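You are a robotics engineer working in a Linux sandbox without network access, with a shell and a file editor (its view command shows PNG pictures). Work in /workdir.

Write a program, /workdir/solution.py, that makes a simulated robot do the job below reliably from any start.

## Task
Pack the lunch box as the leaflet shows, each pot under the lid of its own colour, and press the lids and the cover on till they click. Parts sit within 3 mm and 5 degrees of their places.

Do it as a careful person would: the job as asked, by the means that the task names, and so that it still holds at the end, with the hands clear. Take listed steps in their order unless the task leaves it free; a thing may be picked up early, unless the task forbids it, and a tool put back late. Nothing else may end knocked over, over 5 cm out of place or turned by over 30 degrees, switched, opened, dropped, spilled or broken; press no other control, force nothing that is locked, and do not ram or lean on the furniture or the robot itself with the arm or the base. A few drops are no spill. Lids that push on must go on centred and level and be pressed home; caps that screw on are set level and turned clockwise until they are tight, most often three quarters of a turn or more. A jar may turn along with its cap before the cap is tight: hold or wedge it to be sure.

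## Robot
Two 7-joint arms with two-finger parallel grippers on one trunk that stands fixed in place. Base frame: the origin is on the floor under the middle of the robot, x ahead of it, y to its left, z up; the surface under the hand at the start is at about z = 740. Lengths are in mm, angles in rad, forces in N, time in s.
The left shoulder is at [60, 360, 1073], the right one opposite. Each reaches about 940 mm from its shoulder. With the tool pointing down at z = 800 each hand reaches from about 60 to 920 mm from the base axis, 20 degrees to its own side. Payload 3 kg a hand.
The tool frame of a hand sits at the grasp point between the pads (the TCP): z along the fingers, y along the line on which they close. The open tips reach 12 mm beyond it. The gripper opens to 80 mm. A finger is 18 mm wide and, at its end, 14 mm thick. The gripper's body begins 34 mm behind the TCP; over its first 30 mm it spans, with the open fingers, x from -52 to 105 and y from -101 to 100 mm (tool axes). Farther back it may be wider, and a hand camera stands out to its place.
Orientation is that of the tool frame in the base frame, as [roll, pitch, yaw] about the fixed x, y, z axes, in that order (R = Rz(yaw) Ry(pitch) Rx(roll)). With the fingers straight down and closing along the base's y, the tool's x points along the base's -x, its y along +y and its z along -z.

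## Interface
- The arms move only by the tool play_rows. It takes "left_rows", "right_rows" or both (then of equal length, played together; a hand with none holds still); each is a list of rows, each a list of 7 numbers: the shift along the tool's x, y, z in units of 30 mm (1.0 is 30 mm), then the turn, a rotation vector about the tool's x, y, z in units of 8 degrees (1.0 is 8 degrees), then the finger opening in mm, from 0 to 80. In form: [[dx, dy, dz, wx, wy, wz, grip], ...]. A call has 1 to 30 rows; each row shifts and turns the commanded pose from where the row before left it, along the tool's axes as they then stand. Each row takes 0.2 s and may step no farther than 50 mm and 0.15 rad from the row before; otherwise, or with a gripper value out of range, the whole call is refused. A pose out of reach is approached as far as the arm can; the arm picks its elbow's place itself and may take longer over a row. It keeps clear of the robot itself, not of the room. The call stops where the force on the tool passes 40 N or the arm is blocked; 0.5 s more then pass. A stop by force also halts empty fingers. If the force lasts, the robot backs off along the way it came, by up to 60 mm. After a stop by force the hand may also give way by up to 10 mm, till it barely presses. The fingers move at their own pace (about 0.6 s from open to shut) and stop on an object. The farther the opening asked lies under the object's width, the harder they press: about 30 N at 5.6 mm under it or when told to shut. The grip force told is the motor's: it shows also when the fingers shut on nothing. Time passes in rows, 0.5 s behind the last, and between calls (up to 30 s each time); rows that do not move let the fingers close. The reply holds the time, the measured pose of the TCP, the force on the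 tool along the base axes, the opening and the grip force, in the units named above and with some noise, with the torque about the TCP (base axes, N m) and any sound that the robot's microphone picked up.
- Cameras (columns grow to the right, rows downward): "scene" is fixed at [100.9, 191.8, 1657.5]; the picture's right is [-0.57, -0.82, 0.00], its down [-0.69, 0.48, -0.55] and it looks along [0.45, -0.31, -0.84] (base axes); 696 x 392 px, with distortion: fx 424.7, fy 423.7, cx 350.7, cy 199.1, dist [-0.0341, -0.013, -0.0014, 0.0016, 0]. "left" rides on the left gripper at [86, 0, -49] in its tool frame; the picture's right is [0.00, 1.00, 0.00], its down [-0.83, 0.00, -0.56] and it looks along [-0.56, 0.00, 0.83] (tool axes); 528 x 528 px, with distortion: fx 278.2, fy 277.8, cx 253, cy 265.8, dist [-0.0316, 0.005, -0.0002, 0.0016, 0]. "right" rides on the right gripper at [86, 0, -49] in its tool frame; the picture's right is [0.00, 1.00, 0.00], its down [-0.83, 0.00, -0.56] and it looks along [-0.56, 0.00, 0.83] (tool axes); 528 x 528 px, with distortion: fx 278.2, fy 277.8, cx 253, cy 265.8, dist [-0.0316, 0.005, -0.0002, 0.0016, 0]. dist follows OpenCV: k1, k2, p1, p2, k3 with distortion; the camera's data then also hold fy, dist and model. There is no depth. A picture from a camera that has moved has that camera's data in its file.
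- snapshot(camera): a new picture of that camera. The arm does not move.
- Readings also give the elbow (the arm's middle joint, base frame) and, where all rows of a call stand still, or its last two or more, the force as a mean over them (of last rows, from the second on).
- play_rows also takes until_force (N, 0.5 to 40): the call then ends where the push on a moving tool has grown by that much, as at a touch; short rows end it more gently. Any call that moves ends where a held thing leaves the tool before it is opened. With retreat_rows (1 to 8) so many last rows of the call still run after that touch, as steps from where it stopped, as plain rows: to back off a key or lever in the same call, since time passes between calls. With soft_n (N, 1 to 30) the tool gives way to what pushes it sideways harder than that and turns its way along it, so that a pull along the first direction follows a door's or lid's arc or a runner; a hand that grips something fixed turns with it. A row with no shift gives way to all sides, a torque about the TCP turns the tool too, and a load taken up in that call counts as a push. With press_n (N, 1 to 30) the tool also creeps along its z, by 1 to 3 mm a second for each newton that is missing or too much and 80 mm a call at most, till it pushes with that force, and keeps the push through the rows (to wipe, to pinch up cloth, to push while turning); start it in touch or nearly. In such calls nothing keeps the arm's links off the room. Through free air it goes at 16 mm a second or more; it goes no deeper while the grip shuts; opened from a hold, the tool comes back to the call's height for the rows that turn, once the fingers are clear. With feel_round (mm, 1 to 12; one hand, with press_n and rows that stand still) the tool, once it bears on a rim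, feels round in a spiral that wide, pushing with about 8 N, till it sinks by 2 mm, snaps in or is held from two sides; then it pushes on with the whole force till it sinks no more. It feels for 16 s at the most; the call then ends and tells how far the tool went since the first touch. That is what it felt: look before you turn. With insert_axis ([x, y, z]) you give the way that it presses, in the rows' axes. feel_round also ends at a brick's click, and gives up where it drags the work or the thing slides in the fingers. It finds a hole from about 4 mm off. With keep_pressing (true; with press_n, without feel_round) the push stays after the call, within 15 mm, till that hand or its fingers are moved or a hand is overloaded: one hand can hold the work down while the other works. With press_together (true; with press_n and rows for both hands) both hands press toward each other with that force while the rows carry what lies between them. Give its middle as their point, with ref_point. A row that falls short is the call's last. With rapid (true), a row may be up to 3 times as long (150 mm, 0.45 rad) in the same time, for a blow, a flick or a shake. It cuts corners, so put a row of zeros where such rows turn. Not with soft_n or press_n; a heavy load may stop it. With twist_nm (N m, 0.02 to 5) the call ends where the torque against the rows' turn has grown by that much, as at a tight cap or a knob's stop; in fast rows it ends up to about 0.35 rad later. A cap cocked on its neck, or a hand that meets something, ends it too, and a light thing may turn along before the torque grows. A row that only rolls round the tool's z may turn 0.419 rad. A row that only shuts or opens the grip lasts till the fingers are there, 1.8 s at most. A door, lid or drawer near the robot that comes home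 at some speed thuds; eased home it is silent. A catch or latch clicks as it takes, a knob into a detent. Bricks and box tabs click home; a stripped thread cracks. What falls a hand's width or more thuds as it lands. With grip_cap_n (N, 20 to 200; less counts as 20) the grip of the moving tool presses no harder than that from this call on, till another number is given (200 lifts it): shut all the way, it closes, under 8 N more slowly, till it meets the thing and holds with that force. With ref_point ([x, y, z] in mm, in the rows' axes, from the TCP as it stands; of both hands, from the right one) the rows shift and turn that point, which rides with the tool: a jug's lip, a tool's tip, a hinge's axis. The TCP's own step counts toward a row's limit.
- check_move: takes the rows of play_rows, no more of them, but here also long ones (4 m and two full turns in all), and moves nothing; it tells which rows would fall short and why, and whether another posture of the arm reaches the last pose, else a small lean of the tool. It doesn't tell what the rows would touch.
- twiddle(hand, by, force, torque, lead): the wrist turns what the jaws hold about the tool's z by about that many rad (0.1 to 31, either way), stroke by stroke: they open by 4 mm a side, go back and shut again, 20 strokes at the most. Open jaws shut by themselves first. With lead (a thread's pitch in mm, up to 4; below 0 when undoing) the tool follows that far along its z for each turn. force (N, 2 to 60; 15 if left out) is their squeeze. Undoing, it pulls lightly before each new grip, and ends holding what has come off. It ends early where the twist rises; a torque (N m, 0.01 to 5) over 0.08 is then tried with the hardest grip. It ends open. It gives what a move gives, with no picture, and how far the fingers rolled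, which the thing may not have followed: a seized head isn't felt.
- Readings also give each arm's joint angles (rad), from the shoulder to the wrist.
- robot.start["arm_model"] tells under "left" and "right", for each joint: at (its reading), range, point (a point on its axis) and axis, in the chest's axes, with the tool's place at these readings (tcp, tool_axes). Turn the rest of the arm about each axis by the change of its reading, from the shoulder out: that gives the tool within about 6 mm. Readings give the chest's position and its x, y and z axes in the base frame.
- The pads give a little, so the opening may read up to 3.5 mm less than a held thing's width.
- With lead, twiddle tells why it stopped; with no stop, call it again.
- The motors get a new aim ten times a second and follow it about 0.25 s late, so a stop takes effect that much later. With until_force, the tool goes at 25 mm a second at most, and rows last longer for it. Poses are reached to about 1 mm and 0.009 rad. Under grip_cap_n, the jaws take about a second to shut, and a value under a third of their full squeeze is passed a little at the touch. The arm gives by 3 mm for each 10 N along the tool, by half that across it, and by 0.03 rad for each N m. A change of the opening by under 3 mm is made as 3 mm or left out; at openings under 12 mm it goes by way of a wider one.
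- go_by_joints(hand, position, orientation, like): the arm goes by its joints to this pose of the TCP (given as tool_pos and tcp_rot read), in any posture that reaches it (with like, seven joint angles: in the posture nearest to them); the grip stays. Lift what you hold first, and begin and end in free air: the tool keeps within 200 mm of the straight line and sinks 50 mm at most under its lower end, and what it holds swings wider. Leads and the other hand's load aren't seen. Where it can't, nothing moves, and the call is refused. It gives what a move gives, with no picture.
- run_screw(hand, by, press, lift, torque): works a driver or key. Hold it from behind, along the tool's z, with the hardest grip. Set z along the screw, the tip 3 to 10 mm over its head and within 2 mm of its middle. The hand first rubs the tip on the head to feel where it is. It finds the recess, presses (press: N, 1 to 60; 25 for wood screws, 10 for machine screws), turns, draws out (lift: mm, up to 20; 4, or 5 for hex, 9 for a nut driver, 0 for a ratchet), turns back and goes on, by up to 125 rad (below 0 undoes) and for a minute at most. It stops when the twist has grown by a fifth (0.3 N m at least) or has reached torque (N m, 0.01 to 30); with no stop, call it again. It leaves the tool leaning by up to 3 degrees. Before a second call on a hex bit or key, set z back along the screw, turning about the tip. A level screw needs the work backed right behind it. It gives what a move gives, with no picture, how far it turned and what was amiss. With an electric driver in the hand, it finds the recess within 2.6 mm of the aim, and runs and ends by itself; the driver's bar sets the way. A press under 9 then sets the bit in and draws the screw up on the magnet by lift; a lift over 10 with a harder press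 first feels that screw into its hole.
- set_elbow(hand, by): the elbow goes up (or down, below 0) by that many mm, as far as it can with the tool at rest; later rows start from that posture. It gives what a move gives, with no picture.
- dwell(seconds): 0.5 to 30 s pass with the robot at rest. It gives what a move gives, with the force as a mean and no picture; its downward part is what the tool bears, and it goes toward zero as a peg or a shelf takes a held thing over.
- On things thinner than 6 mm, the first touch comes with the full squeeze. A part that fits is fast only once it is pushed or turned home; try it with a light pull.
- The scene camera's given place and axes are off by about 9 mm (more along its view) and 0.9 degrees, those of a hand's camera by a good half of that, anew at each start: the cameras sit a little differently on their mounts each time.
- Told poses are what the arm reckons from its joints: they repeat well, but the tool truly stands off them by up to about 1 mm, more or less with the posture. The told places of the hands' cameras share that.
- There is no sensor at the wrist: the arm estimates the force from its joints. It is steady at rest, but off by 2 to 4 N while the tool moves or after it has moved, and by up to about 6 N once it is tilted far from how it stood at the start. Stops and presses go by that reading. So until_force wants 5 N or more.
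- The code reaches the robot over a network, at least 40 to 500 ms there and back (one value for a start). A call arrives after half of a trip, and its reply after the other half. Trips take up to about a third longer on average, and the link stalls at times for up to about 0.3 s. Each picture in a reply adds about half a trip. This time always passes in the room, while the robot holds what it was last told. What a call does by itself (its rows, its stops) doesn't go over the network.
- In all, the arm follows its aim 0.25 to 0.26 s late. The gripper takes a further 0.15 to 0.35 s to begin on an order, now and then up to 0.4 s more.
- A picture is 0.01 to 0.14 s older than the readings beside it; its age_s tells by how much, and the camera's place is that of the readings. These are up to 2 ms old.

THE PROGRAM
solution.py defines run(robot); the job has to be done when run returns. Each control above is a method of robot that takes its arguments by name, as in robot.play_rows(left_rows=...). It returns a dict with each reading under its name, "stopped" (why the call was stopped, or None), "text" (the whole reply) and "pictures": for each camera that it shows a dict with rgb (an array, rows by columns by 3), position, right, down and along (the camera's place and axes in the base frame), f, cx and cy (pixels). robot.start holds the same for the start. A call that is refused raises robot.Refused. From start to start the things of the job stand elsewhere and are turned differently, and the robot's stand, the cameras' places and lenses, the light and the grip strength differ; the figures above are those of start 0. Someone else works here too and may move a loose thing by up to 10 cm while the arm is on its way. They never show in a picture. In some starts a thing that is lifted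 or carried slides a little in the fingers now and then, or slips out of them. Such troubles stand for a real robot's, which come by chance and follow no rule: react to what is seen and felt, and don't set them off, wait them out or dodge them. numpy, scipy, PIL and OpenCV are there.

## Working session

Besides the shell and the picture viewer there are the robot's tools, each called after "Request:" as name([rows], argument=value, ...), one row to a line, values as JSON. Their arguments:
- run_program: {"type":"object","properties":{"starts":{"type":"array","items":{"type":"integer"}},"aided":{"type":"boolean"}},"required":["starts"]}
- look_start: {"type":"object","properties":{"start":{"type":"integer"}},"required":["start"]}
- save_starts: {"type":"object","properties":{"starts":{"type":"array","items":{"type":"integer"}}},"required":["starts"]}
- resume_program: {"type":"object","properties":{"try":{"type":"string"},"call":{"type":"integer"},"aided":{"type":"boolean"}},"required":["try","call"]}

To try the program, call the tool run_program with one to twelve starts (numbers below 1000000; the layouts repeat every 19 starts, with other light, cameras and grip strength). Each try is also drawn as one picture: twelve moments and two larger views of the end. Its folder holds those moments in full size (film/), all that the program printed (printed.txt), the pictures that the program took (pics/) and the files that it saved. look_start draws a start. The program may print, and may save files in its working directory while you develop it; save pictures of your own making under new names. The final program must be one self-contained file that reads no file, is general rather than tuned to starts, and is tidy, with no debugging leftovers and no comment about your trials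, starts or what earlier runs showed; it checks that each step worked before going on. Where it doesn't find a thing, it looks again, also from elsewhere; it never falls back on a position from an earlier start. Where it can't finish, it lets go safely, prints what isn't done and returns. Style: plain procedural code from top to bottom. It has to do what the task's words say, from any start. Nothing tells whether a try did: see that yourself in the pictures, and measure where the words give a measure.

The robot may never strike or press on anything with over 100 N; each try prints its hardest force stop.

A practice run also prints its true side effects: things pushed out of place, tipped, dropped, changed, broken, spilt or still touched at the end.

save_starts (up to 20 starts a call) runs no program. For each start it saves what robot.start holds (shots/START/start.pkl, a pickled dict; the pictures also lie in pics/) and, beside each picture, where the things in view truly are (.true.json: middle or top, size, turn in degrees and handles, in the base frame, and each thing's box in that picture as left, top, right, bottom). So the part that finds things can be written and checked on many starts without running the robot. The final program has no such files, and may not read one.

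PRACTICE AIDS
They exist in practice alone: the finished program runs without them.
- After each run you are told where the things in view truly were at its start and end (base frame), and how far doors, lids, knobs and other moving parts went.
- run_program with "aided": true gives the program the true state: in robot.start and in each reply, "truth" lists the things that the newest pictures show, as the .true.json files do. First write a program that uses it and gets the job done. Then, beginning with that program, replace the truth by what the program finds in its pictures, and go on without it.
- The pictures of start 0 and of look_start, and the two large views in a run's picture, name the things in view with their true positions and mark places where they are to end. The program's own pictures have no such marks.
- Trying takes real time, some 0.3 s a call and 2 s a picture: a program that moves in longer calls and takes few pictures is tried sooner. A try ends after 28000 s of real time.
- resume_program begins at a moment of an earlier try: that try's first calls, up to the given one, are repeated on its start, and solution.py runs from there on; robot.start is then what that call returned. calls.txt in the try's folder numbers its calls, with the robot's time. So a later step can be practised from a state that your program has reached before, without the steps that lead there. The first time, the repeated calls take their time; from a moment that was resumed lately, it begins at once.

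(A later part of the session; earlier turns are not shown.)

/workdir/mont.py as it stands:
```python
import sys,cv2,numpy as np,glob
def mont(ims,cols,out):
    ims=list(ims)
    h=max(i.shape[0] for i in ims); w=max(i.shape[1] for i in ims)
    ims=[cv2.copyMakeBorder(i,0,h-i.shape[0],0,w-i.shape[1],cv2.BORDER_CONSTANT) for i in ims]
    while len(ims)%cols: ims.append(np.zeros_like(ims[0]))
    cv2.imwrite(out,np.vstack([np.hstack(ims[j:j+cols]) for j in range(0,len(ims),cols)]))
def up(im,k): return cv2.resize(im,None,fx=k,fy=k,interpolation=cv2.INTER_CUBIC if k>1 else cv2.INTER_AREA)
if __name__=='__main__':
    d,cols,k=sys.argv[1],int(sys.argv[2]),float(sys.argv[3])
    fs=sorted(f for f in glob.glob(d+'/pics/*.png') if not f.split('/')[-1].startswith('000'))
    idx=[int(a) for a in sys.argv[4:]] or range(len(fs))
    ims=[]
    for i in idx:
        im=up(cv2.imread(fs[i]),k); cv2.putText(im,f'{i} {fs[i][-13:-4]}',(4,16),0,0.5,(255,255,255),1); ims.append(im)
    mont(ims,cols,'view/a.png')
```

Request:
run_program(starts=[20,22,23,24,26,28,29,30,31,32,33,37], aided=true)

```text
start 20: the program ran to its end; ended at 974 s after 497 calls; force stops 0; side effects: none; picture: runs/020_start20/film.png
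truly, at the start (base frame, mm): lunch box middle [691.0, -109.0, 753.0], turned 164.0 degrees; white divider middle [477.0, -349.0, 760.0], turned -101.0 degrees; orange divider middle [518.0, -357.0, 760.0], turned -101.0 degrees; red pot middle [391.0, -181.0, 761.0], turned 17.0 degrees; yellow pot middle [693.0, 48.0, 761.0], turned 165.0 degrees; green pot middle [494.0, -135.0, 761.0], turned -71.0 degrees; blue pot middle [581.0, 192.0, 761.0], turned -176.0 degrees; ice pack middle [623.0, -339.0, 757.0], turned -3.0 degrees; picnic spoon middle [579.0, -492.0, 746.0], turned -1.0 degrees; red lid middle [351.0, 174.0, 746.0], turned -11.0 degrees; yellow lid middle [735.0, 160.0, 746.0], turned -123.0 degrees; green lid middle [364.0, -96.0, 746.0], turned -96.0 degrees; blue lid middle [895.0, 144.0, 746.0], turned 101.0 degrees; lunch box cover middle [746.0, -317.0, 768.0], turned -93.0 degrees; crank grip middle [650.0, 233.0, 758.0], turned -90.0 degrees; grinding cone middle [530.0, 285.0, 753.0], turned -90.0 degrees
truly, at the end (base frame, mm): lunch box middle [692.0, -109.0, 753.0], turned 165.0 degrees; orange divider middle [718.0, -115.0, 760.0], turned -105.0 degrees; red pot middle [740.0, -154.0, 765.0], turned -29.0 degrees; yellow pot middle [677.0, -136.0, 765.0], turned 110.0 degrees; ice pack middle [629.0, -90.0, 761.0], turned -15.0 degrees; picnic spoon middle [629.0, -91.0, 779.0], turned 165.0 degrees; red lid middle [740.0, -154.0, 783.0], turned -87.0 degrees; yellow lid middle [677.0, -136.0, 783.0], turned 168.0 degrees; green lid middle [757.0, -95.0, 783.0], turned -155.0 degrees; blue lid middle [694.0, -76.0, 783.0], turned -4.0 degrees; lunch box cover middle [692.0, -109.0, 787.0], turned 165.0 degrees; napkin middle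 [423.0, -649.0, 759.0], its own corners [[512.0, -609.0, 741.0], [508.0, -707.0, 744.0], [405.0, -742.0, 741.0], [366.0, -538.0, 743.0]], 25% lying open; thumb nut middle [530.0, 410.0, 746.0], turned -90.0 degrees; bearing bush middle [587.0, 410.0, 749.0], turned -90.0 degrees; thumb nut middle [530.0, 352.0, 746.0], turned -90.0 degrees; slotted block middle [497.0, -353.0, 746.0], turned -101.0 degrees

start 22: the program ran to its end; ended at 431 s after 221 calls; force stops 8, the hardest at 40 N; side effects: none; picture: runs/020_start22/film.png
truly, at the start (base frame, mm): lunch box middle [557.0, -141.0, 753.0], turned 164.0 degrees; white divider middle [460.0, -342.0, 760.0], turned -89.0 degrees; orange divider middle [502.0, -341.0, 760.0], turned -89.0 degrees; red pot middle [370.0, -95.0, 761.0], turned 22.0 degrees; yellow pot middle [470.0, 190.0, 761.0], turned 7.0 degrees; green pot middle [599.0, 32.0, 761.0], turned 62.0 degrees; blue pot middle [584.0, 190.0, 761.0], turned -27.0 degrees; ice pack middle [732.0, -133.0, 757.0], turned 177.0 degrees; picnic spoon middle [519.0, -474.0, 746.0], turned -115.0 degrees; red lid middle [754.0, 166.0, 746.0], turned -45.0 degrees; yellow lid middle [731.0, 72.0, 746.0], turned -167.0 degrees; green lid middle [449.0, 41.0, 746.0], turned -56.0 degrees; blue lid middle [899.0, 179.0, 746.0], turned 154.0 degrees; lunch box cover middle [741.0, -357.0, 768.0], turned -91.0 degrees; slotted block middle [481.0, -342.0, 746.0], turned -89.0 degrees; dome nut middle [592.0, 285.0, 751.0], turned -90.0 degrees
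truly, at the end (base frame, mm): lunch box middle [557.0, -141.0, 753.0], turned 164.0 degrees; white divider middle [582.0, -149.0, 760.0], turned 164.0 degrees; orange divider middle [533.0, -293.0, 742.0], turned -91.0 degrees; red pot middle [370.0, -95.0, 761.0], turned 22.0 degrees; yellow pot middle [470.0, 190.0, 761.0], turned 7.0 degrees; green pot middle [599.0, 32.0, 761.0], turned 62.0 degrees; blue pot middle [584.0, 190.0, 761.0], turned -27.0 degrees; ice pack middle [732.0, -133.0, 757.0], turned 177.0 degrees; picnic spoon middle [519.0, -474.0, 746.0], turned -115.0 degrees; red lid middle [754.0, 166.0, 746.0], turned -45.0 degrees; yellow lid middle [731.0, 72.0, 746.0], turned -167.0 degrees; green lid middle [449.0, 41.0, 746.0], turned -56.0 degrees; blue lid middle [899.0, 179.0, 746.0], turned 154.0 degrees; lunch box cover middle [741.0, -357.0, 768.0], turned -91.0 degrees; napkin middle [423.0, -649.0, 759.0], its own corners [[512.0, -609.0, 741.0], [508.0, -707.0, 744.0], [405.0, -742.0, 741.0], [366.0, -538.0, 743.0]], 25% lying open; thumb nut middle [530.0, 410.0, 746.0], turned -90.0 degrees
Not done: the orange divider could not be packed

start 23: the program crashed; ended at 150 s after 89 calls; force stops 0; side effects: none; picture: runs/020_start23/film.png
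truly, at the start (base frame, mm): lunch box middle [435.0, -89.0, 753.0], turned 14.0 degrees; white divider middle [474.0, -298.0, 760.0], turned -91.0 degrees; orange divider middle [516.0, -299.0, 760.0], turned -91.0 degrees; red pot middle [524.0, 180.0, 761.0], turned 84.0 degrees; yellow pot middle [758.0, 37.0, 761.0], turned 7.0 degrees; green pot middle [659.0, -7.0, 761.0], turned -21.0 degrees; blue pot middle [487.0, 68.0, 761.0], turned 103.0 degrees; ice pack middle [602.0, -314.0, 757.0], turned -4.0 degrees; picnic spoon middle [591.0, -113.0, 746.0], turned -174.0 degrees; red lid middle [614.0, 191.0, 746.0], turned 34.0 degrees; yellow lid middle [777.0, 251.0, 746.0], turned 91.0 degrees; green lid middle [652.0, 94.0, 746.0], turned 36.0 degrees; blue lid middle [729.0, -134.0, 746.0], turned -106.0 degrees; lunch box cover middle [718.0, -321.0, 768.0], turned -89.0 degrees; grinding cone middle [530.0, 335.0, 753.0], turned -90.0 degrees; dome nut middle [592.0, 335.0, 751.0], turned -90.0 degrees
truly, at the end (base frame, mm): lunch box middle [435.0, -89.0, 753.0], turned 14.0 degrees; white divider middle [474.0, -298.0, 760.0], turned -91.0 degrees; orange divider middle [516.0, -299.0, 760.0], turned -91.0 degrees; red pot middle [524.0, 180.0, 761.0], turned 84.0 degrees; yellow pot middle [758.0, 37.0, 761.0], turned 7.0 degrees; green pot middle [659.0, -7.0, 761.0], turned -21.0 degrees; blue pot middle [487.0, 68.0, 761.0], turned 103.0 degrees; ice pack middle [602.0, -314.0, 757.0], turned -4.0 degrees; picnic spoon middle [591.0, -113.0, 746.0], turned -174.0 degrees; red lid middle [614.0, 191.0, 746.0], turned 34.0 degrees; yellow lid middle [777.0, 251.0, 746.0], turned 91.0 degrees; green lid middle [652.0, 94.0, 746.0],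 turned 36.0 degrees; blue lid middle [729.0, -134.0, 746.0], turned -106.0 degrees; lunch box cover middle [718.0, -321.0, 768.0], turned -89.0 degrees; napkin middle [423.0, -599.0, 759.0], its own corners [[512.0, -559.0, 741.0], [508.0, -657.0, 744.0], [405.0, -692.0, 741.0], [366.0, -488.0, 743.0]], 25% lying open; thumb nut middle [530.0, 460.0, 746.0], turned -90.0 degrees
Not done: the box was not found
Traceback (most recent call last):
  File "solution.py", line 1206, in run
    move('right', drawn_in('right', hand_pose(*W.things['box'][:2, 3], HIGH, 0, 20))); snapshot('right'); final_truth(); park('right')
                                               ~~~~~~~~^^^^^^^
KeyError: 'box'

start 24: the program ran to its end; ended at 1017 s after 545 calls; force stops 0; side effects: none; picture: runs/020_start24/film.png
truly, at the start (base frame, mm): lunch box middle [677.0, -13.0, 753.0], turned -92.0 degrees; white divider middle [549.0, -208.0, 760.0], turned -94.0 degrees; orange divider middle [591.0, -211.0, 760.0], turned -94.0 degrees; red pot middle [673.0, 191.0, 761.0], turned 31.0 degrees; yellow pot middle [513.0, -61.0, 761.0], turned -10.0 degrees; green pot middle [809.0, -81.0, 761.0], turned 43.0 degrees; blue pot middle [473.0, 174.0, 761.0], turned -61.0 degrees; ice pack middle [649.0, -241.0, 757.0], turned 0.0 degrees; picnic spoon middle [427.0, -203.0, 746.0], turned -79.0 degrees; red lid middle [575.0, 194.0, 746.0], turned -143.0 degrees; yellow lid middle [800.0, 100.0, 746.0], turned 66.0 degrees; green lid middle [500.0, 69.0, 746.0], turned -80.0 degrees; blue lid middle [876.0, 287.0, 746.0], turned -112.0 degrees; lunch box cover middle [769.0, -262.0, 768.0], turned -97.0 degrees; slotted block middle [570.0, -210.0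, 746.0], turned -94.0 degrees; grinding cone middle [580.0, 385.0, 753.0], turned -90.0 degrees
truly, at the end (base frame, mm): lunch box middle [679.0, -12.0, 753.0], turned -92.0 degrees; white divider middle [679.0, 14.0, 760.0], turned -92.0 degrees; orange divider middle [679.0, 14.0, 760.0], turned -2.0 degrees; red pot middle [712.0, 46.0, 765.0], turned 51.0 degrees; yellow pot middle [708.0, -19.0, 765.0], turned -49.0 degrees; green pot middle [648.0, 47.0, 765.0], turned 62.0 degrees; blue pot middle [648.0, -18.0, 765.0], turned -109.0 degrees; ice pack middle [676.0, -78.0, 761.0], turned -92.0 degrees; picnic spoon middle [676.0, -78.0, 779.0], turned -92.0 degrees; red lid middle [712.0, 46.0, 783.0], turned -128.0 degrees; yellow lid middle [708.0, -19.0, 783.0], turned 26.0 degrees; green lid middle [648.0, 47.0, 783.0], turned -125.0 degrees; blue lid middle [648.0, -18.0, 783.0], turned -100.0 degrees; lunch box cover middle [679.0, -12.0, 787.0], turned -92.0 degrees; napkin middle [473.0, -549.0, 759.0], its own corners [[562.0, -509.0, 741.0], [558.0, -607.0, 744.0], [455.0, -642.0, 741.0], [416.0, -438.0, 743.0]], 25% lying open; thumb nut middle [580.0, 510.0, 746.0], turned -90.0 degrees

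start 26: the program ran to its end; ended at 1125 s after 615 calls; force stops 0; side effects: none; picture: runs/020_start26/film.png
truly, at the start (base frame, mm): lunch box middle [694.0, -88.0, 753.0], turned 174.0 degrees; white divider middle [570.0, -330.0, 760.0], turned -75.0 degrees; orange divider middle [611.0, -320.0, 760.0], turned -75.0 degrees; red pot middle [545.0, -74.0, 761.0], turned 3.0 degrees; yellow pot middle [432.0, 122.0, 761.0], turned -50.0 degrees; green pot middle [613.0, 177.0, 761.0], turned 71.0 degrees; blue pot middle [403.0, -56.0, 761.0], turned 129.0 degrees; ice pack middle [590.0, -463.0, 757.0], turned -67.0 degrees; picnic spoon middle [479.0, -187.0, 746.0], turned -130.0 degrees; red lid middle [731.0, 72.0, 746.0], turned -157.0 degrees; yellow lid middle [850.0, 165.0, 746.0], turned 12.0 degrees; green lid middle [826.0, 62.0, 746.0], turned 55.0 degrees; blue lid middle [581.0, 59.0, 746.0], turned -43.0 degrees; lunch box cover middle [764.0, -304.0, 768.0], turned -90.0 degrees; crank grip middle [700.0, 233.0, 758.0], turned -90.0 degrees; dome nut middle [642.0, 285.0, 751.0], turned -90.0 degrees
truly, at the end (base frame, mm): lunch box middle [696.0, -87.0, 753.0], turned 174.0 degrees; orange divider middle [722.0, -89.0, 760.0], turned -96.0 degrees; red pot middle [751.0, -124.0, 765.0], turned -30.0 degrees; yellow pot middle [686.0, -118.0, 765.0], turned -114.0 degrees; green pot middle [756.0, -62.0, 765.0], turned 27.0 degrees; red lid middle [751.0, -124.0, 783.0], turned 121.0 degrees; yellow lid middle [686.0, -118.0, 783.0], turned -70.0 degrees; green lid middle [756.0, -62.0, 783.0], turned -39.0 degrees; lunch box cover middle [696.0, -87.0, 787.0], turned 174.0 degrees; napkin middle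 [473.0, -649.0, 759.0], its own corners [[562.0, -609.0, 741.0], [558.0, -707.0, 744.0], [455.0, -742.0, 741.0], [416.0, -538.0, 743.0]], 25% lying open; thumb nut middle [580.0, 410.0, 746.0], turned -90.0 degrees; thumb nut middle [580.0, 352.0, 746.0], turned -90.0 degrees; bearing bush middle [637.0, 410.0, 749.0], turned -90.0 degrees; copper spacer middle [637.0, 352.0, 744.0], turned -90.0 degrees; grinding cone middle [580.0, 285.0, 753.0], turned -90.0 degrees; pillar middle [709.0, 400.0, 781.0], turned -90.0 degrees

start 28: the program ran to its end; ended at 1116 s after 604 calls; force stops 0; side effects: none; picture: runs/020_start28/film.png
truly, at the start (base frame, mm): lunch box middle [662.0, -89.0, 753.0], turned 8.0 degrees; white divider middle [439.0, -267.0, 760.0], turned -80.0 degrees; orange divider middle [481.0, -260.0, 760.0], turned -80.0 degrees; red pot middle [557.0, 164.0, 761.0], turned -53.0 degrees; yellow pot middle [453.0, -56.0, 761.0], turned 150.0 degrees; green pot middle [672.0, 77.0, 761.0], turned 24.0 degrees; blue pot middle [897.0, 203.0, 761.0], turned -173.0 degrees; ice pack middle [464.0, -137.0, 757.0], turned 91.0 degrees; picnic spoon middle [395.0, -417.0, 746.0], turned -4.0 degrees; red lid middle [760.0, 118.0, 746.0], turned -108.0 degrees; yellow lid middle [768.0, 216.0, 746.0], turned 15.0 degrees; green lid middle [342.0, -62.0, 746.0], turned 65.0 degrees; blue lid middle [572.0, 73.0, 746.0], turned 170.0 degrees; lunch box cover middle [683.0, -350.0, 768.0], turned -167.0 degrees; slotted block middle [460.0, -263.0, 746.0], turned -80.0 degrees; grinding cone middle [530.0, 335.0, 753.0], turned -90.0 degrees
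truly, at the end (base frame, mm): lunch box middle [663.0, -89.0, 753.0], turned 8.0 degrees; white divider middle [637.0, -93.0, 760.0], turned -172.0 degrees; orange divider middle [637.0, -93.0, 760.0], turned -82.0 degrees; yellow pot middle [665.0, -57.0, 765.0], turned 116.0 degrees; green pot middle [608.0, -129.0, 765.0], turned -1.0 degrees; blue pot middle [674.0, -120.0, 765.0], turned 90.0 degrees; ice pack middle [729.0, -80.0, 761.0], turned -172.0 degrees; picnic spoon middle [728.0, -81.0, 779.0], turned 8.0 degrees; red lid middle [599.0, -66.0, 783.0], turned 138.0 degrees; yellow lid middle [665.0, -57.0, 783.0], turned 30.0 degrees; blue lid middle [674.0, -120.0, 783.0], turned 134.0 degrees; lunch box cover middle [663.0, -89.0, 787.0], turned -172.0 degrees; napkin middle [423.0, -599.0, 759.0], its own corners [[512.0, -559.0, 741.0], [508.0, -657.0, 744.0], [405.0, -692.0, 741.0], [366.0, -488.0, 743.0]], 25% lying open; thumb nut middle [530.0, 460.0, 746.0], turned -90.0 degrees; bearing bush middle [587.0, 460.0, 749.0], turned -90.0 degrees; copper spacer middle [587.0, 402.0, 744.0], turned -90.0 degrees

start 29: the program ran to its end; ended at 950 s after 577 calls; force stops 0; side effects: none; picture: runs/020_start29/film.png
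truly, at the start (base frame, mm): lunch box middle [677.0, -212.0, 753.0], turned -8.0 degrees; white divider middle [513.0, -430.0, 760.0], turned -81.0 degrees; orange divider middle [554.0, -423.0, 760.0], turned -81.0 degrees; red pot middle [536.0, 21.0, 761.0], turned 91.0 degrees; yellow pot middle [342.0, 55.0, 761.0], turned -135.0 degrees; green pot middle [443.0, 19.0, 761.0], turned 97.0 degrees; blue pot middle [718.0, 34.0, 761.0], turned -147.0 degrees; ice pack middle [394.0, -442.0, 757.0], turned 24.0 degrees; picnic spoon middle [456.0, -288.0, 746.0], turned -136.0 degrees; red lid middle [472.0, -133.0, 746.0], turned -25.0 degrees; yellow lid middle [732.0, 135.0, 746.0], turned 73.0 degrees; green lid middle [589.0, -65.0, 746.0], turned 62.0 degrees; blue lid middle [856.0, 82.0, 746.0], turned 135.0 degrees; lunch box cover middle [699.0, -465.0, 768.0], turned -117.0 degrees; crank grip middle [650.0, 183.0, 758.0], turned -90.0 degrees; slotted block middle [533.0, -426.0, 746.0], turned -81.0 degrees
truly, at the end (base frame, mm): lunch box middle [678.0, -212.0, 753.0], turned -8.0 degrees; white divider middle [652.0, -208.0, 760.0], turned 171.0 degrees; orange divider middle [652.0, -207.0, 760.0], turned -98.0 degrees; red pot middle [623.0, -172.0, 765.0], turned 39.0 degrees; yellow pot middle [688.0, -182.0, 765.0], turned 169.0 degrees; green pot middle [614.0, -234.0, 765.0], turned 44.0 degrees; blue pot middle [679.0, -244.0, 765.0], turned 167.0 degrees; ice pack middle [742.0, -222.0, 761.0], turned 171.0 degrees; picnic spoon middle [743.0, -223.0, 779.0], turned -9.0 degrees; red lid middle [623.0, -172.0, 783.0], turned -63.0 degrees; yellow lid middle [688.0, -182.0, 783.0], turned -85.0 degrees; green lid middle [614.0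, -234.0, 783.0], turned 28.0 degrees; blue lid middle [679.0, -244.0, 783.0], turned 175.0 degrees; lunch box cover middle [678.0, -212.0, 787.0], turned 171.0 degrees; napkin middle [423.0, -699.0, 759.0], its own corners [[512.0, -659.0, 741.0], [508.0, -757.0, 744.0], [405.0, -792.0, 741.0], [366.0, -588.0, 743.0]], 25% lying open; slotted block middle [533.0, -426.0, 746.0], turned -81.0 degrees

start 30: the program crashed; ended at 178 s after 89 calls; force stops 0; side effects: none; picture: runs/020_start30/film.png
truly, at the start (base frame, mm): lunch box middle [630.0, -80.0, 753.0], turned -90.0 degrees; white divider middle [495.0, -285.0, 760.0], turned -104.0 degrees; orange divider middle [535.0, -295.0, 760.0], turned -104.0 degrees; red pot middle [371.0, -142.0, 761.0], turned 49.0 degrees; yellow pot middle [459.0, -21.0, 761.0], turned -13.0 degrees; green pot middle [465.0, -107.0, 761.0], turned -142.0 degrees; blue pot middle [633.0, 80.0, 761.0], turned 127.0 degrees; ice pack middle [613.0, -273.0, 757.0], turned 9.0 degrees; picnic spoon middle [526.0, -414.0, 746.0], turned 104.0 degrees; red lid middle [798.0, 230.0, 746.0], turned -142.0 degrees; yellow lid middle [589.0, 200.0, 746.0], turned -25.0 degrees; green lid middle [757.0, -68.0, 746.0], turned 43.0 degrees; blue lid middle [350.0, 179.0, 746.0], turned 55.0 degrees; lunch box cover middle [732.0, -308.0, 768.0], turned -90.0 degrees; slotted block middle [515.0, -290.0, 746.0], turned -104.0 degrees; grinding cone middle [530.0, 335.0, 753.0], turned -90.0 degrees
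truly, at the end (base frame, mm): lunch box middle [630.0, -80.0, 753.0], turned -90.0 degrees; white divider middle [495.0, -285.0, 760.0], turned -104.0 degrees; orange divider middle [535.0, -295.0, 760.0], turned -104.0 degrees; red pot middle [371.0, -142.0, 761.0], turned 49.0 degrees; yellow pot middle [459.0, -21.0, 761.0], turned -13.0 degrees; green pot middle [465.0, -107.0, 761.0], turned -142.0 degrees; blue pot middle [633.0, 80.0, 761.0], turned 127.0 degrees; ice pack middle [613.0, -273.0, 757.0], turned 9.0 degrees; picnic spoon middle [526.0, -414.0, 746.0], turned 104.0 degrees; red lid middle [798.0, 230.0, 746.0], turned -142.0 degrees; yellow lid middle [589.0, 200.0, 746.0], turned -25.0 degrees; green lid middle [757.0, -68.0, 746.0], turned 43.0 degrees; blue lid middle [350.0, 179.0, 746.0], turned 55.0 degrees; lunch box cover middle [732.0, -308.0, 768.0], turned -90.0 degrees; napkin middle [423.0, -599.0, 759.0], its own corners [[512.0, -559.0, 741.0], [508.0, -657.0, 744.0], [405.0, -692.0, 741.0], [366.0, -488.0, 743.0]], 25% lying open; thumb nut middle [530.0, 460.0, 746.0], turned -90.0 degrees
Not done: the box was not found
Traceback (most recent call last):
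  File "solution.py", line 1206, in run
    move('right', drawn_in('right', hand_pose(*W.things['box'][:2, 3], HIGH, 0, 20))); snapshot('right'); final_truth(); park('right')
                                               ~~~~~~~~^^^^^^^
KeyError: 'box'

start 31: the program ran to its end; ended at 909 s after 577 calls; force stops 0; side effects: none; picture: runs/020_start31/film.png
truly, at the start (base frame, mm): lunch box middle [614.0, -50.0, 753.0], turned -83.0 degrees; white divider middle [505.0, -277.0, 760.0], turned -90.0 degrees; orange divider middle [547.0, -277.0, 760.0], turned -90.0 degrees; red pot middle [446.0, 9.0, 761.0], turned -24.0 degrees; yellow pot middle [394.0, 94.0, 761.0], turned 56.0 degrees; green pot middle [453.0, -144.0, 761.0], turned -7.0 degrees; blue pot middle [555.0, 147.0, 761.0], turned 97.0 degrees; ice pack middle [623.0, -302.0, 757.0], turned -1.0 degrees; picnic spoon middle [589.0, -435.0, 746.0], turned 18.0 degrees; red lid middle [894.0, 192.0, 746.0], turned 5.0 degrees; yellow lid middle [756.0, -3.0, 746.0], turned 135.0 degrees; green lid middle [679.0, 135.0, 746.0], turned 6.0 degrees; blue lid middle [765.0, 121.0, 746.0], turned 100.0 degrees; lunch box cover middle [734.0, -304.0, 768.0], turned -90.0 degrees; crank grip middle [650.0, 283.0, 758.0], turned -90.0 degrees; dome nut middle [592.0, 335.0, 751.0], turned -90.0 degrees
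truly, at the end (base frame, mm): lunch box middle [615.0, -50.0, 753.0], turned -83.0 degrees; white divider middle [612.0, -23.0, 760.0], turned -83.0 degrees; orange divider middle [612.0, -24.0, 760.0], turned -173.0 degrees; yellow pot middle [647.0, -52.0, 765.0], turned 1.0 degrees; green pot middle [577.0, 6.0, 765.0], turned -25.0 degrees; blue pot middle [586.0, -62.0, 765.0], turned 59.0 degrees; ice pack middle [625.0, -114.0, 761.0], turned -82.0 degrees; picnic spoon middle [622.0, -115.0, 779.0], turned -83.0 degrees; red lid middle [638.0, 12.0, 783.0], turned 20.0 degrees; yellow lid middle [647.0, -52.0, 783.0], turned 162.0 degrees; green lid middle [577.0, 6.0, 783.0], turned 119.0 degrees; blue lid middle [586.0, -62.0, 783.0], turned 18.0 degrees; lunch box cover middle [615.0, -50.0, 787.0], turned -83.0 degrees; napkin middle [423.0, -599.0, 759.0], its own corners [[512.0, -559.0, 741.0], [508.0, -657.0, 744.0], [405.0, -692.0, 741.0], [366.0, -488.0, 743.0]], 25% lying open; pillar middle [659.0, 450.0, 781.0], turned -90.0 degrees; mill case middle [690.0, 585.0, 825.0], turned -90.0 degrees

start 32: the program ran to its end; ended at 925 s after 586 calls; force stops 0; side effects: none; picture: runs/020_start32/film.png
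truly, at the start (base frame, mm): lunch box middle [684.0, -193.0, 753.0], turned 5.0 degrees; white divider middle [544.0, -405.0, 760.0], turned -75.0 degrees; orange divider middle [584.0, -395.0, 760.0], turned -75.0 degrees; red pot middle [817.0, 55.0, 761.0], turned -71.0 degrees; yellow pot middle [435.0, -16.0, 761.0], turned 95.0 degrees; green pot middle [474.0, -219.0, 761.0], turned 112.0 degrees; blue pot middle [482.0, -119.0, 761.0], turned 121.0 degrees; ice pack middle [388.0, -221.0, 757.0], turned 167.0 degrees; picnic spoon middle [556.0, -525.0, 746.0], turned -74.0 degrees; red lid middle [692.0, 110.0, 746.0], turned -66.0 degrees; yellow lid middle [800.0, -58.0, 746.0], turned 1.0 degrees; green lid middle [501.0, 128.0, 746.0], turned -27.0 degrees; blue lid middle [600.0, 4.0, 746.0], turned 166.0 degrees; lunch box cover middle [757.0, -391.0, 768.0], turned -94.0 degrees; slotted block middle [564.0, -400.0, 746.0], turned -75.0 degrees; crank grip middle [700.0, 183.0, 758.0], turned -90.0 degrees
truly, at the end (base frame, mm): lunch box middle [685.0, -193.0, 753.0], turned 5.0 degrees; white divider middle [659.0, -195.0, 760.0], turned -175.0 degrees; orange divider middle [659.0, -195.0, 760.0], turned -85.0 degrees; red pot middle [624.0, -168.0, 765.0], turned -163.0 degrees; yellow pot middle [688.0, -162.0, 765.0], turned 63.0 degrees; green pot middle [627.0, -230.0, 765.0], turned 148.0 degrees; blue pot middle [693.0, -224.0, 765.0], turned 104.0 degrees; ice pack middle [750.0, -188.0, 761.0], turned -175.0 degrees; picnic spoon middle [751.0, -188.0, 779.0], turned 5.0 degrees; red lid middle [624.0, -168.0, 783.0], turned -132.0 degrees; yellow lid middle [688.0, -162.0, 783.0], turned 65.0 degrees; green lid middle [627.0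, -230.0, 783.0], turned -67.0 degrees; blue lid middle [693.0, -224.0, 783.0], turned 143.0 degrees; lunch box cover middle [685.0, -193.0, 787.0], turned -175.0 degrees; napkin middle [473.0, -699.0, 759.0], its own corners [[562.0, -659.0, 741.0], [558.0, -757.0, 744.0], [455.0, -792.0, 741.0], [416.0, -588.0, 743.0]], 25% lying open; slotted block middle [564.0, -400.0, 746.0], turned -75.0 degrees

start 33: the program ran to its end; ended at 1303 s after 717 calls; force stops 0; side effects: none; picture: runs/020_start33/film.png
truly, at the start (base frame, mm): lunch box middle [612.0, -124.0, 753.0], turned 18.0 degrees; white divider middle [560.0, -357.0, 760.0], turned -80.0 degrees; orange divider middle [601.0, -349.0, 760.0], turned -80.0 degrees; red pot middle [719.0, 69.0, 761.0], turned -94.0 degrees; yellow pot middle [634.0, 115.0, 761.0], turned -41.0 degrees; green pot middle [522.0, 16.0, 761.0], turned -169.0 degrees; blue pot middle [640.0, 203.0, 761.0], turned -52.0 degrees; ice pack middle [723.0, -303.0, 757.0], turned -1.0 degrees; picnic spoon middle [691.0, -429.0, 746.0], turned -12.0 degrees; red lid middle [803.0, 125.0, 746.0], turned 176.0 degrees; yellow lid middle [844.0, -56.0, 746.0], turned -123.0 degrees; green lid middle [839.0, 28.0, 746.0], turned 179.0 degrees; blue lid middle [794.0, -155.0, 746.0], turned -36.0 degrees; lunch box cover middle [832.0, -358.0, 768.0], turned -90.0 degrees; slotted block middle [580.0, -353.0, 746.0], turned -80.0 degrees; grinding cone middle [630.0, 285.0, 753.0], turned -90.0 degrees
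truly, at the end (base frame, mm): lunch box middle [613.0, -124.0, 753.0], turned 18.0 degrees; white divider middle [588.0, -132.0, 760.0], turned -162.0 degrees; orange divider middle [588.0, -133.0, 760.0], turned -72.0 degrees; red pot middle [547.0, -113.0, 765.0], turned -146.0 degrees; yellow pot middle [609.0, -94.0, 765.0], turned -68.0 degrees; green pot middle [565.0, -172.0, 765.0], turned 163.0 degrees; blue pot middle [628.0, -152.0, 765.0], turned -115.0 degrees; ice pack middle [675.0, -105.0, 761.0], turned 18.0 degrees; picnic spoon middle [675.0, -105.0, 779.0], turned 17.0 degrees; red lid middle [547.0, -113.0, 783.0], turned 137.0 degrees; yellow lid middle [609.0, -94.0, 783.0], turned -97.0 degrees; green lid middle [565.0, -172.0, 783.0], turned 62.0 degrees; blue lid middle [628.0, -152.0, 783.0], turned -33.0 degrees; lunch box cover middle [613.0, -124.0, 787.0], turned -162.0 degrees; napkin middle [523.0, -649.0, 759.0], its own corners [[612.0, -609.0, 741.0], [608.0, -707.0, 744.0], [505.0, -742.0, 741.0], [466.0, -538.0, 743.0]], 25% lying open; thumb nut middle [630.0, 410.0, 746.0], turned -90.0 degrees

start 37: the program ran to its end; ended at 1114 s after 625 calls; force stops 0; side effects: none; picture: runs/020_start37/film.png
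truly, at the start (base frame, mm): lunch box middle [661.0, -173.0, 753.0], turned -84.0 degrees; white divider middle [552.0, -366.0, 760.0], turned -96.0 degrees; orange divider middle [594.0, -371.0, 760.0], turned -96.0 degrees; red pot middle [615.0, -21.0, 761.0], turned 148.0 degrees; yellow pot middle [450.0, 48.0, 761.0], turned 17.0 degrees; green pot middle [798.0, 91.0, 761.0], turned 173.0 degrees; blue pot middle [465.0, -73.0, 761.0], turned 38.0 degrees; ice pack middle [480.0, -206.0, 757.0], turned 14.0 degrees; picnic spoon middle [446.0, -446.0, 746.0], turned 82.0 degrees; red lid middle [719.0, 5.0, 746.0], turned 12.0 degrees; yellow lid middle [790.0, -230.0, 746.0], turned -69.0 degrees; green lid middle [899.0, 140.0, 746.0], turned 58.0 degrees; blue lid middle [544.0, 160.0, 746.0], turned -47.0 degrees; lunch box cover middle [740.0, -409.0, 768.0], turned -104.0 degrees; crank grip middle [700.0, 183.0, 758.0], turned -90.0 degrees; dome nut middle [642.0, 235.0, 751.0], turned -90.0 degrees
truly, at the end (base frame, mm): lunch box middle [660.0, -173.0, 753.0], turned -84.0 degrees; white divider middle [657.0, -147.0, 760.0], turned -84.0 degrees; orange divider middle [658.0, -147.0, 760.0], turned -174.0 degrees; yellow pot middle [691.0, -176.0, 765.0], turned -30.0 degrees; blue pot middle [629.0, -183.0, 765.0], turned 16.0 degrees; ice pack middle [665.0, -238.0, 761.0], turned -85.0 degrees; picnic spoon middle [667.0, -239.0, 779.0], turned -84.0 degrees; red lid middle [684.0, -112.0, 783.0], turned -4.0 degrees; yellow lid middle [691.0, -176.0, 783.0], turned -62.0 degrees; green lid middle [623.0, -118.0, 783.0], turned 146.0 degrees; blue lid middle [629.0, -183.0, 783.0], turned -85.0 degrees; lunch box cover middle [660.0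, -173.0, 787.0], turned -84.0 degrees; napkin middle [473.0, -699.0, 759.0], its own corners [[562.0, -659.0, 741.0], [558.0, -757.0, 744.0], [455.0, -792.0, 741.0], [416.0, -588.0, 743.0]], 25% lying open; slotted block middle [573.0, -369.0, 746.0], turned -96.0 degrees; bearing bush middle [637.0, 360.0, 749.0], turned -90.0 degrees; mill case middle [740.0, 485.0, 825.0], turned -90.0 degrees
```

```bash
cd /workdir && ls && wc -l src/* && cat mk.sh rep.sh && cat dev_tail.py off.py sh.py
```

```text
__pycache__
ba.py
col.py
dev_survey.py
dev_tail.py
e1.py
exp.sh
exp_head.py
geo.py
ik.py
lib0.py
m1.py
m2.py
m3.py
m4.py
m8.npy
mk.sh
ml.py
mont.py
off.py
pics
rep.sh
runs
sh.py
shots
solution.py
src
src_v1
start0
t1.py
t10.py
t11.py
t12.py
t13.py
t14.py
t15.py
t16.py
t17.py
t2.py
t3.py
t4.py
t5.py
t6.py
t7.py
t8.py
t9.py
tr.py
view
  155 src/1_head.py
  131 src/2_motion.py
  306 src/3_vision.py
  110 src/4_room.py
   90 src/5_looking.py
   92 src/6_planning.py
  253 src/7_handling.py
 1137 total
#!/bin/sh
cd /workdir
for f in src/[0-9]_*.py; do cat $f; printf '\n\n'; done | python3 -c "
import sys,re
s=re.sub(r'\n{4,}','\n\n\n',sys.stdin.read()).rstrip()+'\n'; sys.stdout.write(s)" > solution.py
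[ "$1" = final ] || cat ${1:-dev_tail.py} >> solution.py
python3 -m py_compile solution.py
#!/bin/sh
# compact report of a run
grep -vE '^  \[' $1/dev.txt | tr -s ' ' | sed 's/ err None//; s/ -\?0\. / /; s/change //' | cut -c1-110


# ================================================================ development logging
import pickle, sys, time, copy, traceback
np.set_printoptions(precision=2, suppress=True, linewidth=200)
DEV = open('dev.txt', 'w')
def dev(*a): print(*a, file=DEV, flush=True)
LOG = []; TRUTH = {}; STATES = {}
TN = {'box': 'lunch box', 'cover': 'lunch box cover', 'spoon': 'picnic spoon'}
def state():
    return copy.deepcopy({k: v for k, v in vars(W).items() if k not in ('robot', 'reply', 'clutter')})
def tpose(name):
    t = TRUTH.get(TN.get(name, name))
    if t is None: return None
    return frame(*t['centre'][:2], t['centre'][2], t['yaw'] + (90 if name in ('ice pack', 'spoon') else 0))
def xyt(T): return np.r_[T[:3, 3], heading(T)]
def callers():
    return '>'.join(reversed([f.name for f in traceback.extract_stack()[-8:-2][::-1] if f.name not in ('play', 'run', '_run', 'snapshot', '<module>', '<genexpr>', 'wrapped', '<dictcomp>', '_run_module_as_main', '_run_code', 'main')][:3]))
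class Spy:
    def __init__(s, robot): s.r = robot; s.n = 0; s.start = robot.start
    def play_rows(s, **k):
        r = s.r.play_rows(**k); s.n += 1; h = 'left' if 'left_rows' in k else 'right'
        extra = [l[:110] for l in r['text'].split('\n') if not l.startswith(('left', 'right', 't:', 'chest', 'truth'))]
        dev(f"  [{s.n}] {callers()} {h[0]} n={len(k[h+'_rows'])} pos {np.array(r[h+'_tool_pos'])} F {np.array(r[h+'_force'])} w {r[h+'_gripper_width']} {r[h+'_gripper_force']}", *extra)
        STATES[s.n] = state()
        return r
    def snapshot(s, **k):
        r = s.r.snapshot(**k); s.n += 1; h = k['camera']
        for t in r.get('truth') or []: TRUTH[t['name']] = t
        LOG.append(dict(hand=h, n=s.n, tag=callers(), picture=r['pictures'][h], tool=measured(h), width=opening(h), truth=r.get('truth'), state=state()))
        dev(f"  [{s.n}] PIC {len(LOG)-1} {callers()}")
        return r
_spot, _approach, _check, _run, _bear = spot, approach, still_held, run, get_bearings
def spot(view, name):
    old = W.things[name]; ok = _spot(view, name); T = W.things[name]; t = tpose(name)
    dev('SPOT', name, ok, '%.2f/%d' % support([view], name, T), 'change', xyt(inverse(old) @ T), 'err', None if t is None else np.r_[(T - t)[:2, 3], wrap(heading(T) - heading(t), KIT[name].period or 1e-9)])
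    return ok
def still_held(view):
    old = W.held.pose; r = _check(view)
    if W.held: dev('HOLD', W.held.name, xyt(inverse(old) @ W.held.pose), '%.2f/%d' % support([view], W.held.name, view.tool @ W.held.pose), 'true', None if tpose(W.held.name) is None else np.r_[(tpose(W.held.name) - view.tool @ W.held.pose @ frame(z=KIT[W.held.name].size[2] / 2))[:3, 3].round(1), TRUTH[TN.get(W.held.name, W.held.name)].get('tilt', 0)])
    else: dev('LOST')
    return r
def approach(name, way, width):
    dev('TAKE', name, way.hand, way.kind, 'cost %.0f slant %.0f' % (way.cost, slant(way.grasp)), xyt(way.start).round(), xyt(way.goal).round())
    return _approach(name, way, width)
def final_truth():
    box = tpose('box')
    if box is None: return
    box = at_height(box, TABLE); out = []
    if abs(wrap(heading(box) - heading(W.things['box']))) < 1.5: box[:3, :3] = W.things['box'][:3, :3]
    for n in STEPS:
        t = tpose(n)
        if t is None: out.append(n + ' ?'); continue
        e = inverse(box @ KIT[n].seat) @ t; e[2, 3] -= KIT[n].size[2] / 2
        out.append('%s %.1f/%.0f%s' % (n[0] + n.split()[-1][0], np.hypot(*e[:2, 3]), e[2, 3], '/%.0f' % wrap(heading(e), KIT[n].period) if KIT[n].period else ''))
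    dev('FINAL', ' '.join(out))
def run(robot):
    try:
        _run(Spy(robot))
        if TRUTH:
            move('right', drawn_in('right', hand_pose(*W.things['box'][:2, 3], HIGH, 0, 20))); snapshot('right'); final_truth(); park('right')
    except Exception:
        dev(traceback.format_exc()); raise
    finally:
        pickle.dump(LOG, open('log.pkl', 'wb')); pickle.dump((STATES, getattr(W, 'clutter', None)), open('states.pkl', 'wb'))
import sys,pickle,glob,time
src=''.join(open(f).read() for f in sorted(glob.glob('src/[0-9]_*.py')))
exec(compile(src,'main','exec'))
from mont import mont,up
np.set_printoptions(precision=2,suppress=True,linewidth=220)
TN={'box':'lunch box','cover':'lunch box cover','spoon':'picnic spoon'}
def load(d):
    L=pickle.load(open(d+'/log.pkl','rb')); V=[]; TR={}
    for e in L:
        v=make_view(e['hand'],e['picture'],e['width']); v.read=e['tool']; v.tag=e['tag']; v.e=e; V.append(v)
        for t in e['truth'] or []: TR.setdefault(t['name'],t)
    W.things={}; W.packed=[]; W.held=None; W.mount={h:np.eye(4) for h in HANDS}; W.balance={h:white_balance([v for v in V if v.hand==h and v.tag=='survey']) for h in HANDS}
    return V,TR
def terr(name,T,TR):
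    t=TR[TN.get(name,name)]; yaw=t['yaw']+(90 if name in('ice pack','spoon') else 0)
    return np.r_[T[:2,3]-t['centre'][:2],wrap(heading(T)-yaw,KIT[name].period) if KIT[name].period else 0]
def show(v,items,k=1,reach=3,crop=False):
    im=up(v.rgb[:,:,::-1].copy(),k) if k!=1 else v.rgb[:,:,::-1].copy(); al=[]
    for name,T in items:
        p=project(v,apply(T,outline(v,name,T,2)[0])); al.append(p); e=find_edges(v,name,T,reach)
        for q in (p+.5)*k: im[int(q[1]),int(q[0])]=(255,0,255)
        if k>1:
            for q in (e.pixels+.5)*k: cv2.circle(im,(int(q[0]),int(q[1])),1,(0,255,255),-1)
    if crop:
        al=np.concatenate(al); a=np.clip(al.min(0)-15,0,527)*k; b=np.clip(al.max(0)+15,0,527)*k; im=im[int(a[1]):int(b[1]),int(a[0]):int(b[0])]
    return im
def entries(d):
    L=pickle.load(open(d+'/log.pkl','rb'))
    for e in L: e['view']=make_view(e['hand'],e['picture'],e['width'])
    return L
def use(e):
    import copy
    vars(W).update(copy.deepcopy(e['state'])); return e['view']
def xyt(T): return np.r_[T[:3, 3], heading(T)]
from off import *
d=sys.argv[1]; L=entries(d); k=float(sys.argv[2]); ims=[]
for a in sys.argv[4:]:
    i,*names=a.split(':'); i=int(i); v=use(L[i]); items=[]
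    S=L[min(i+1,len(L)-1)]['state']
    for n in names:
        n=n.replace('_',' ')
        T=v.tool@W.held.pose if W.held and W.held.name==n else W.things[n]
        items.append((n,fit([v],n,T)))
    im=show(v,items,k,crop=bool(names)) if names else up(v.rgb[:,:,::-1].copy(),k)
    im=im.copy(); cv2.putText(im,str(i),(4,16),0,0.5,(255,255,255),1); ims.append(im)
mont(ims,int(sys.argv[3]),'view/a.png')
```

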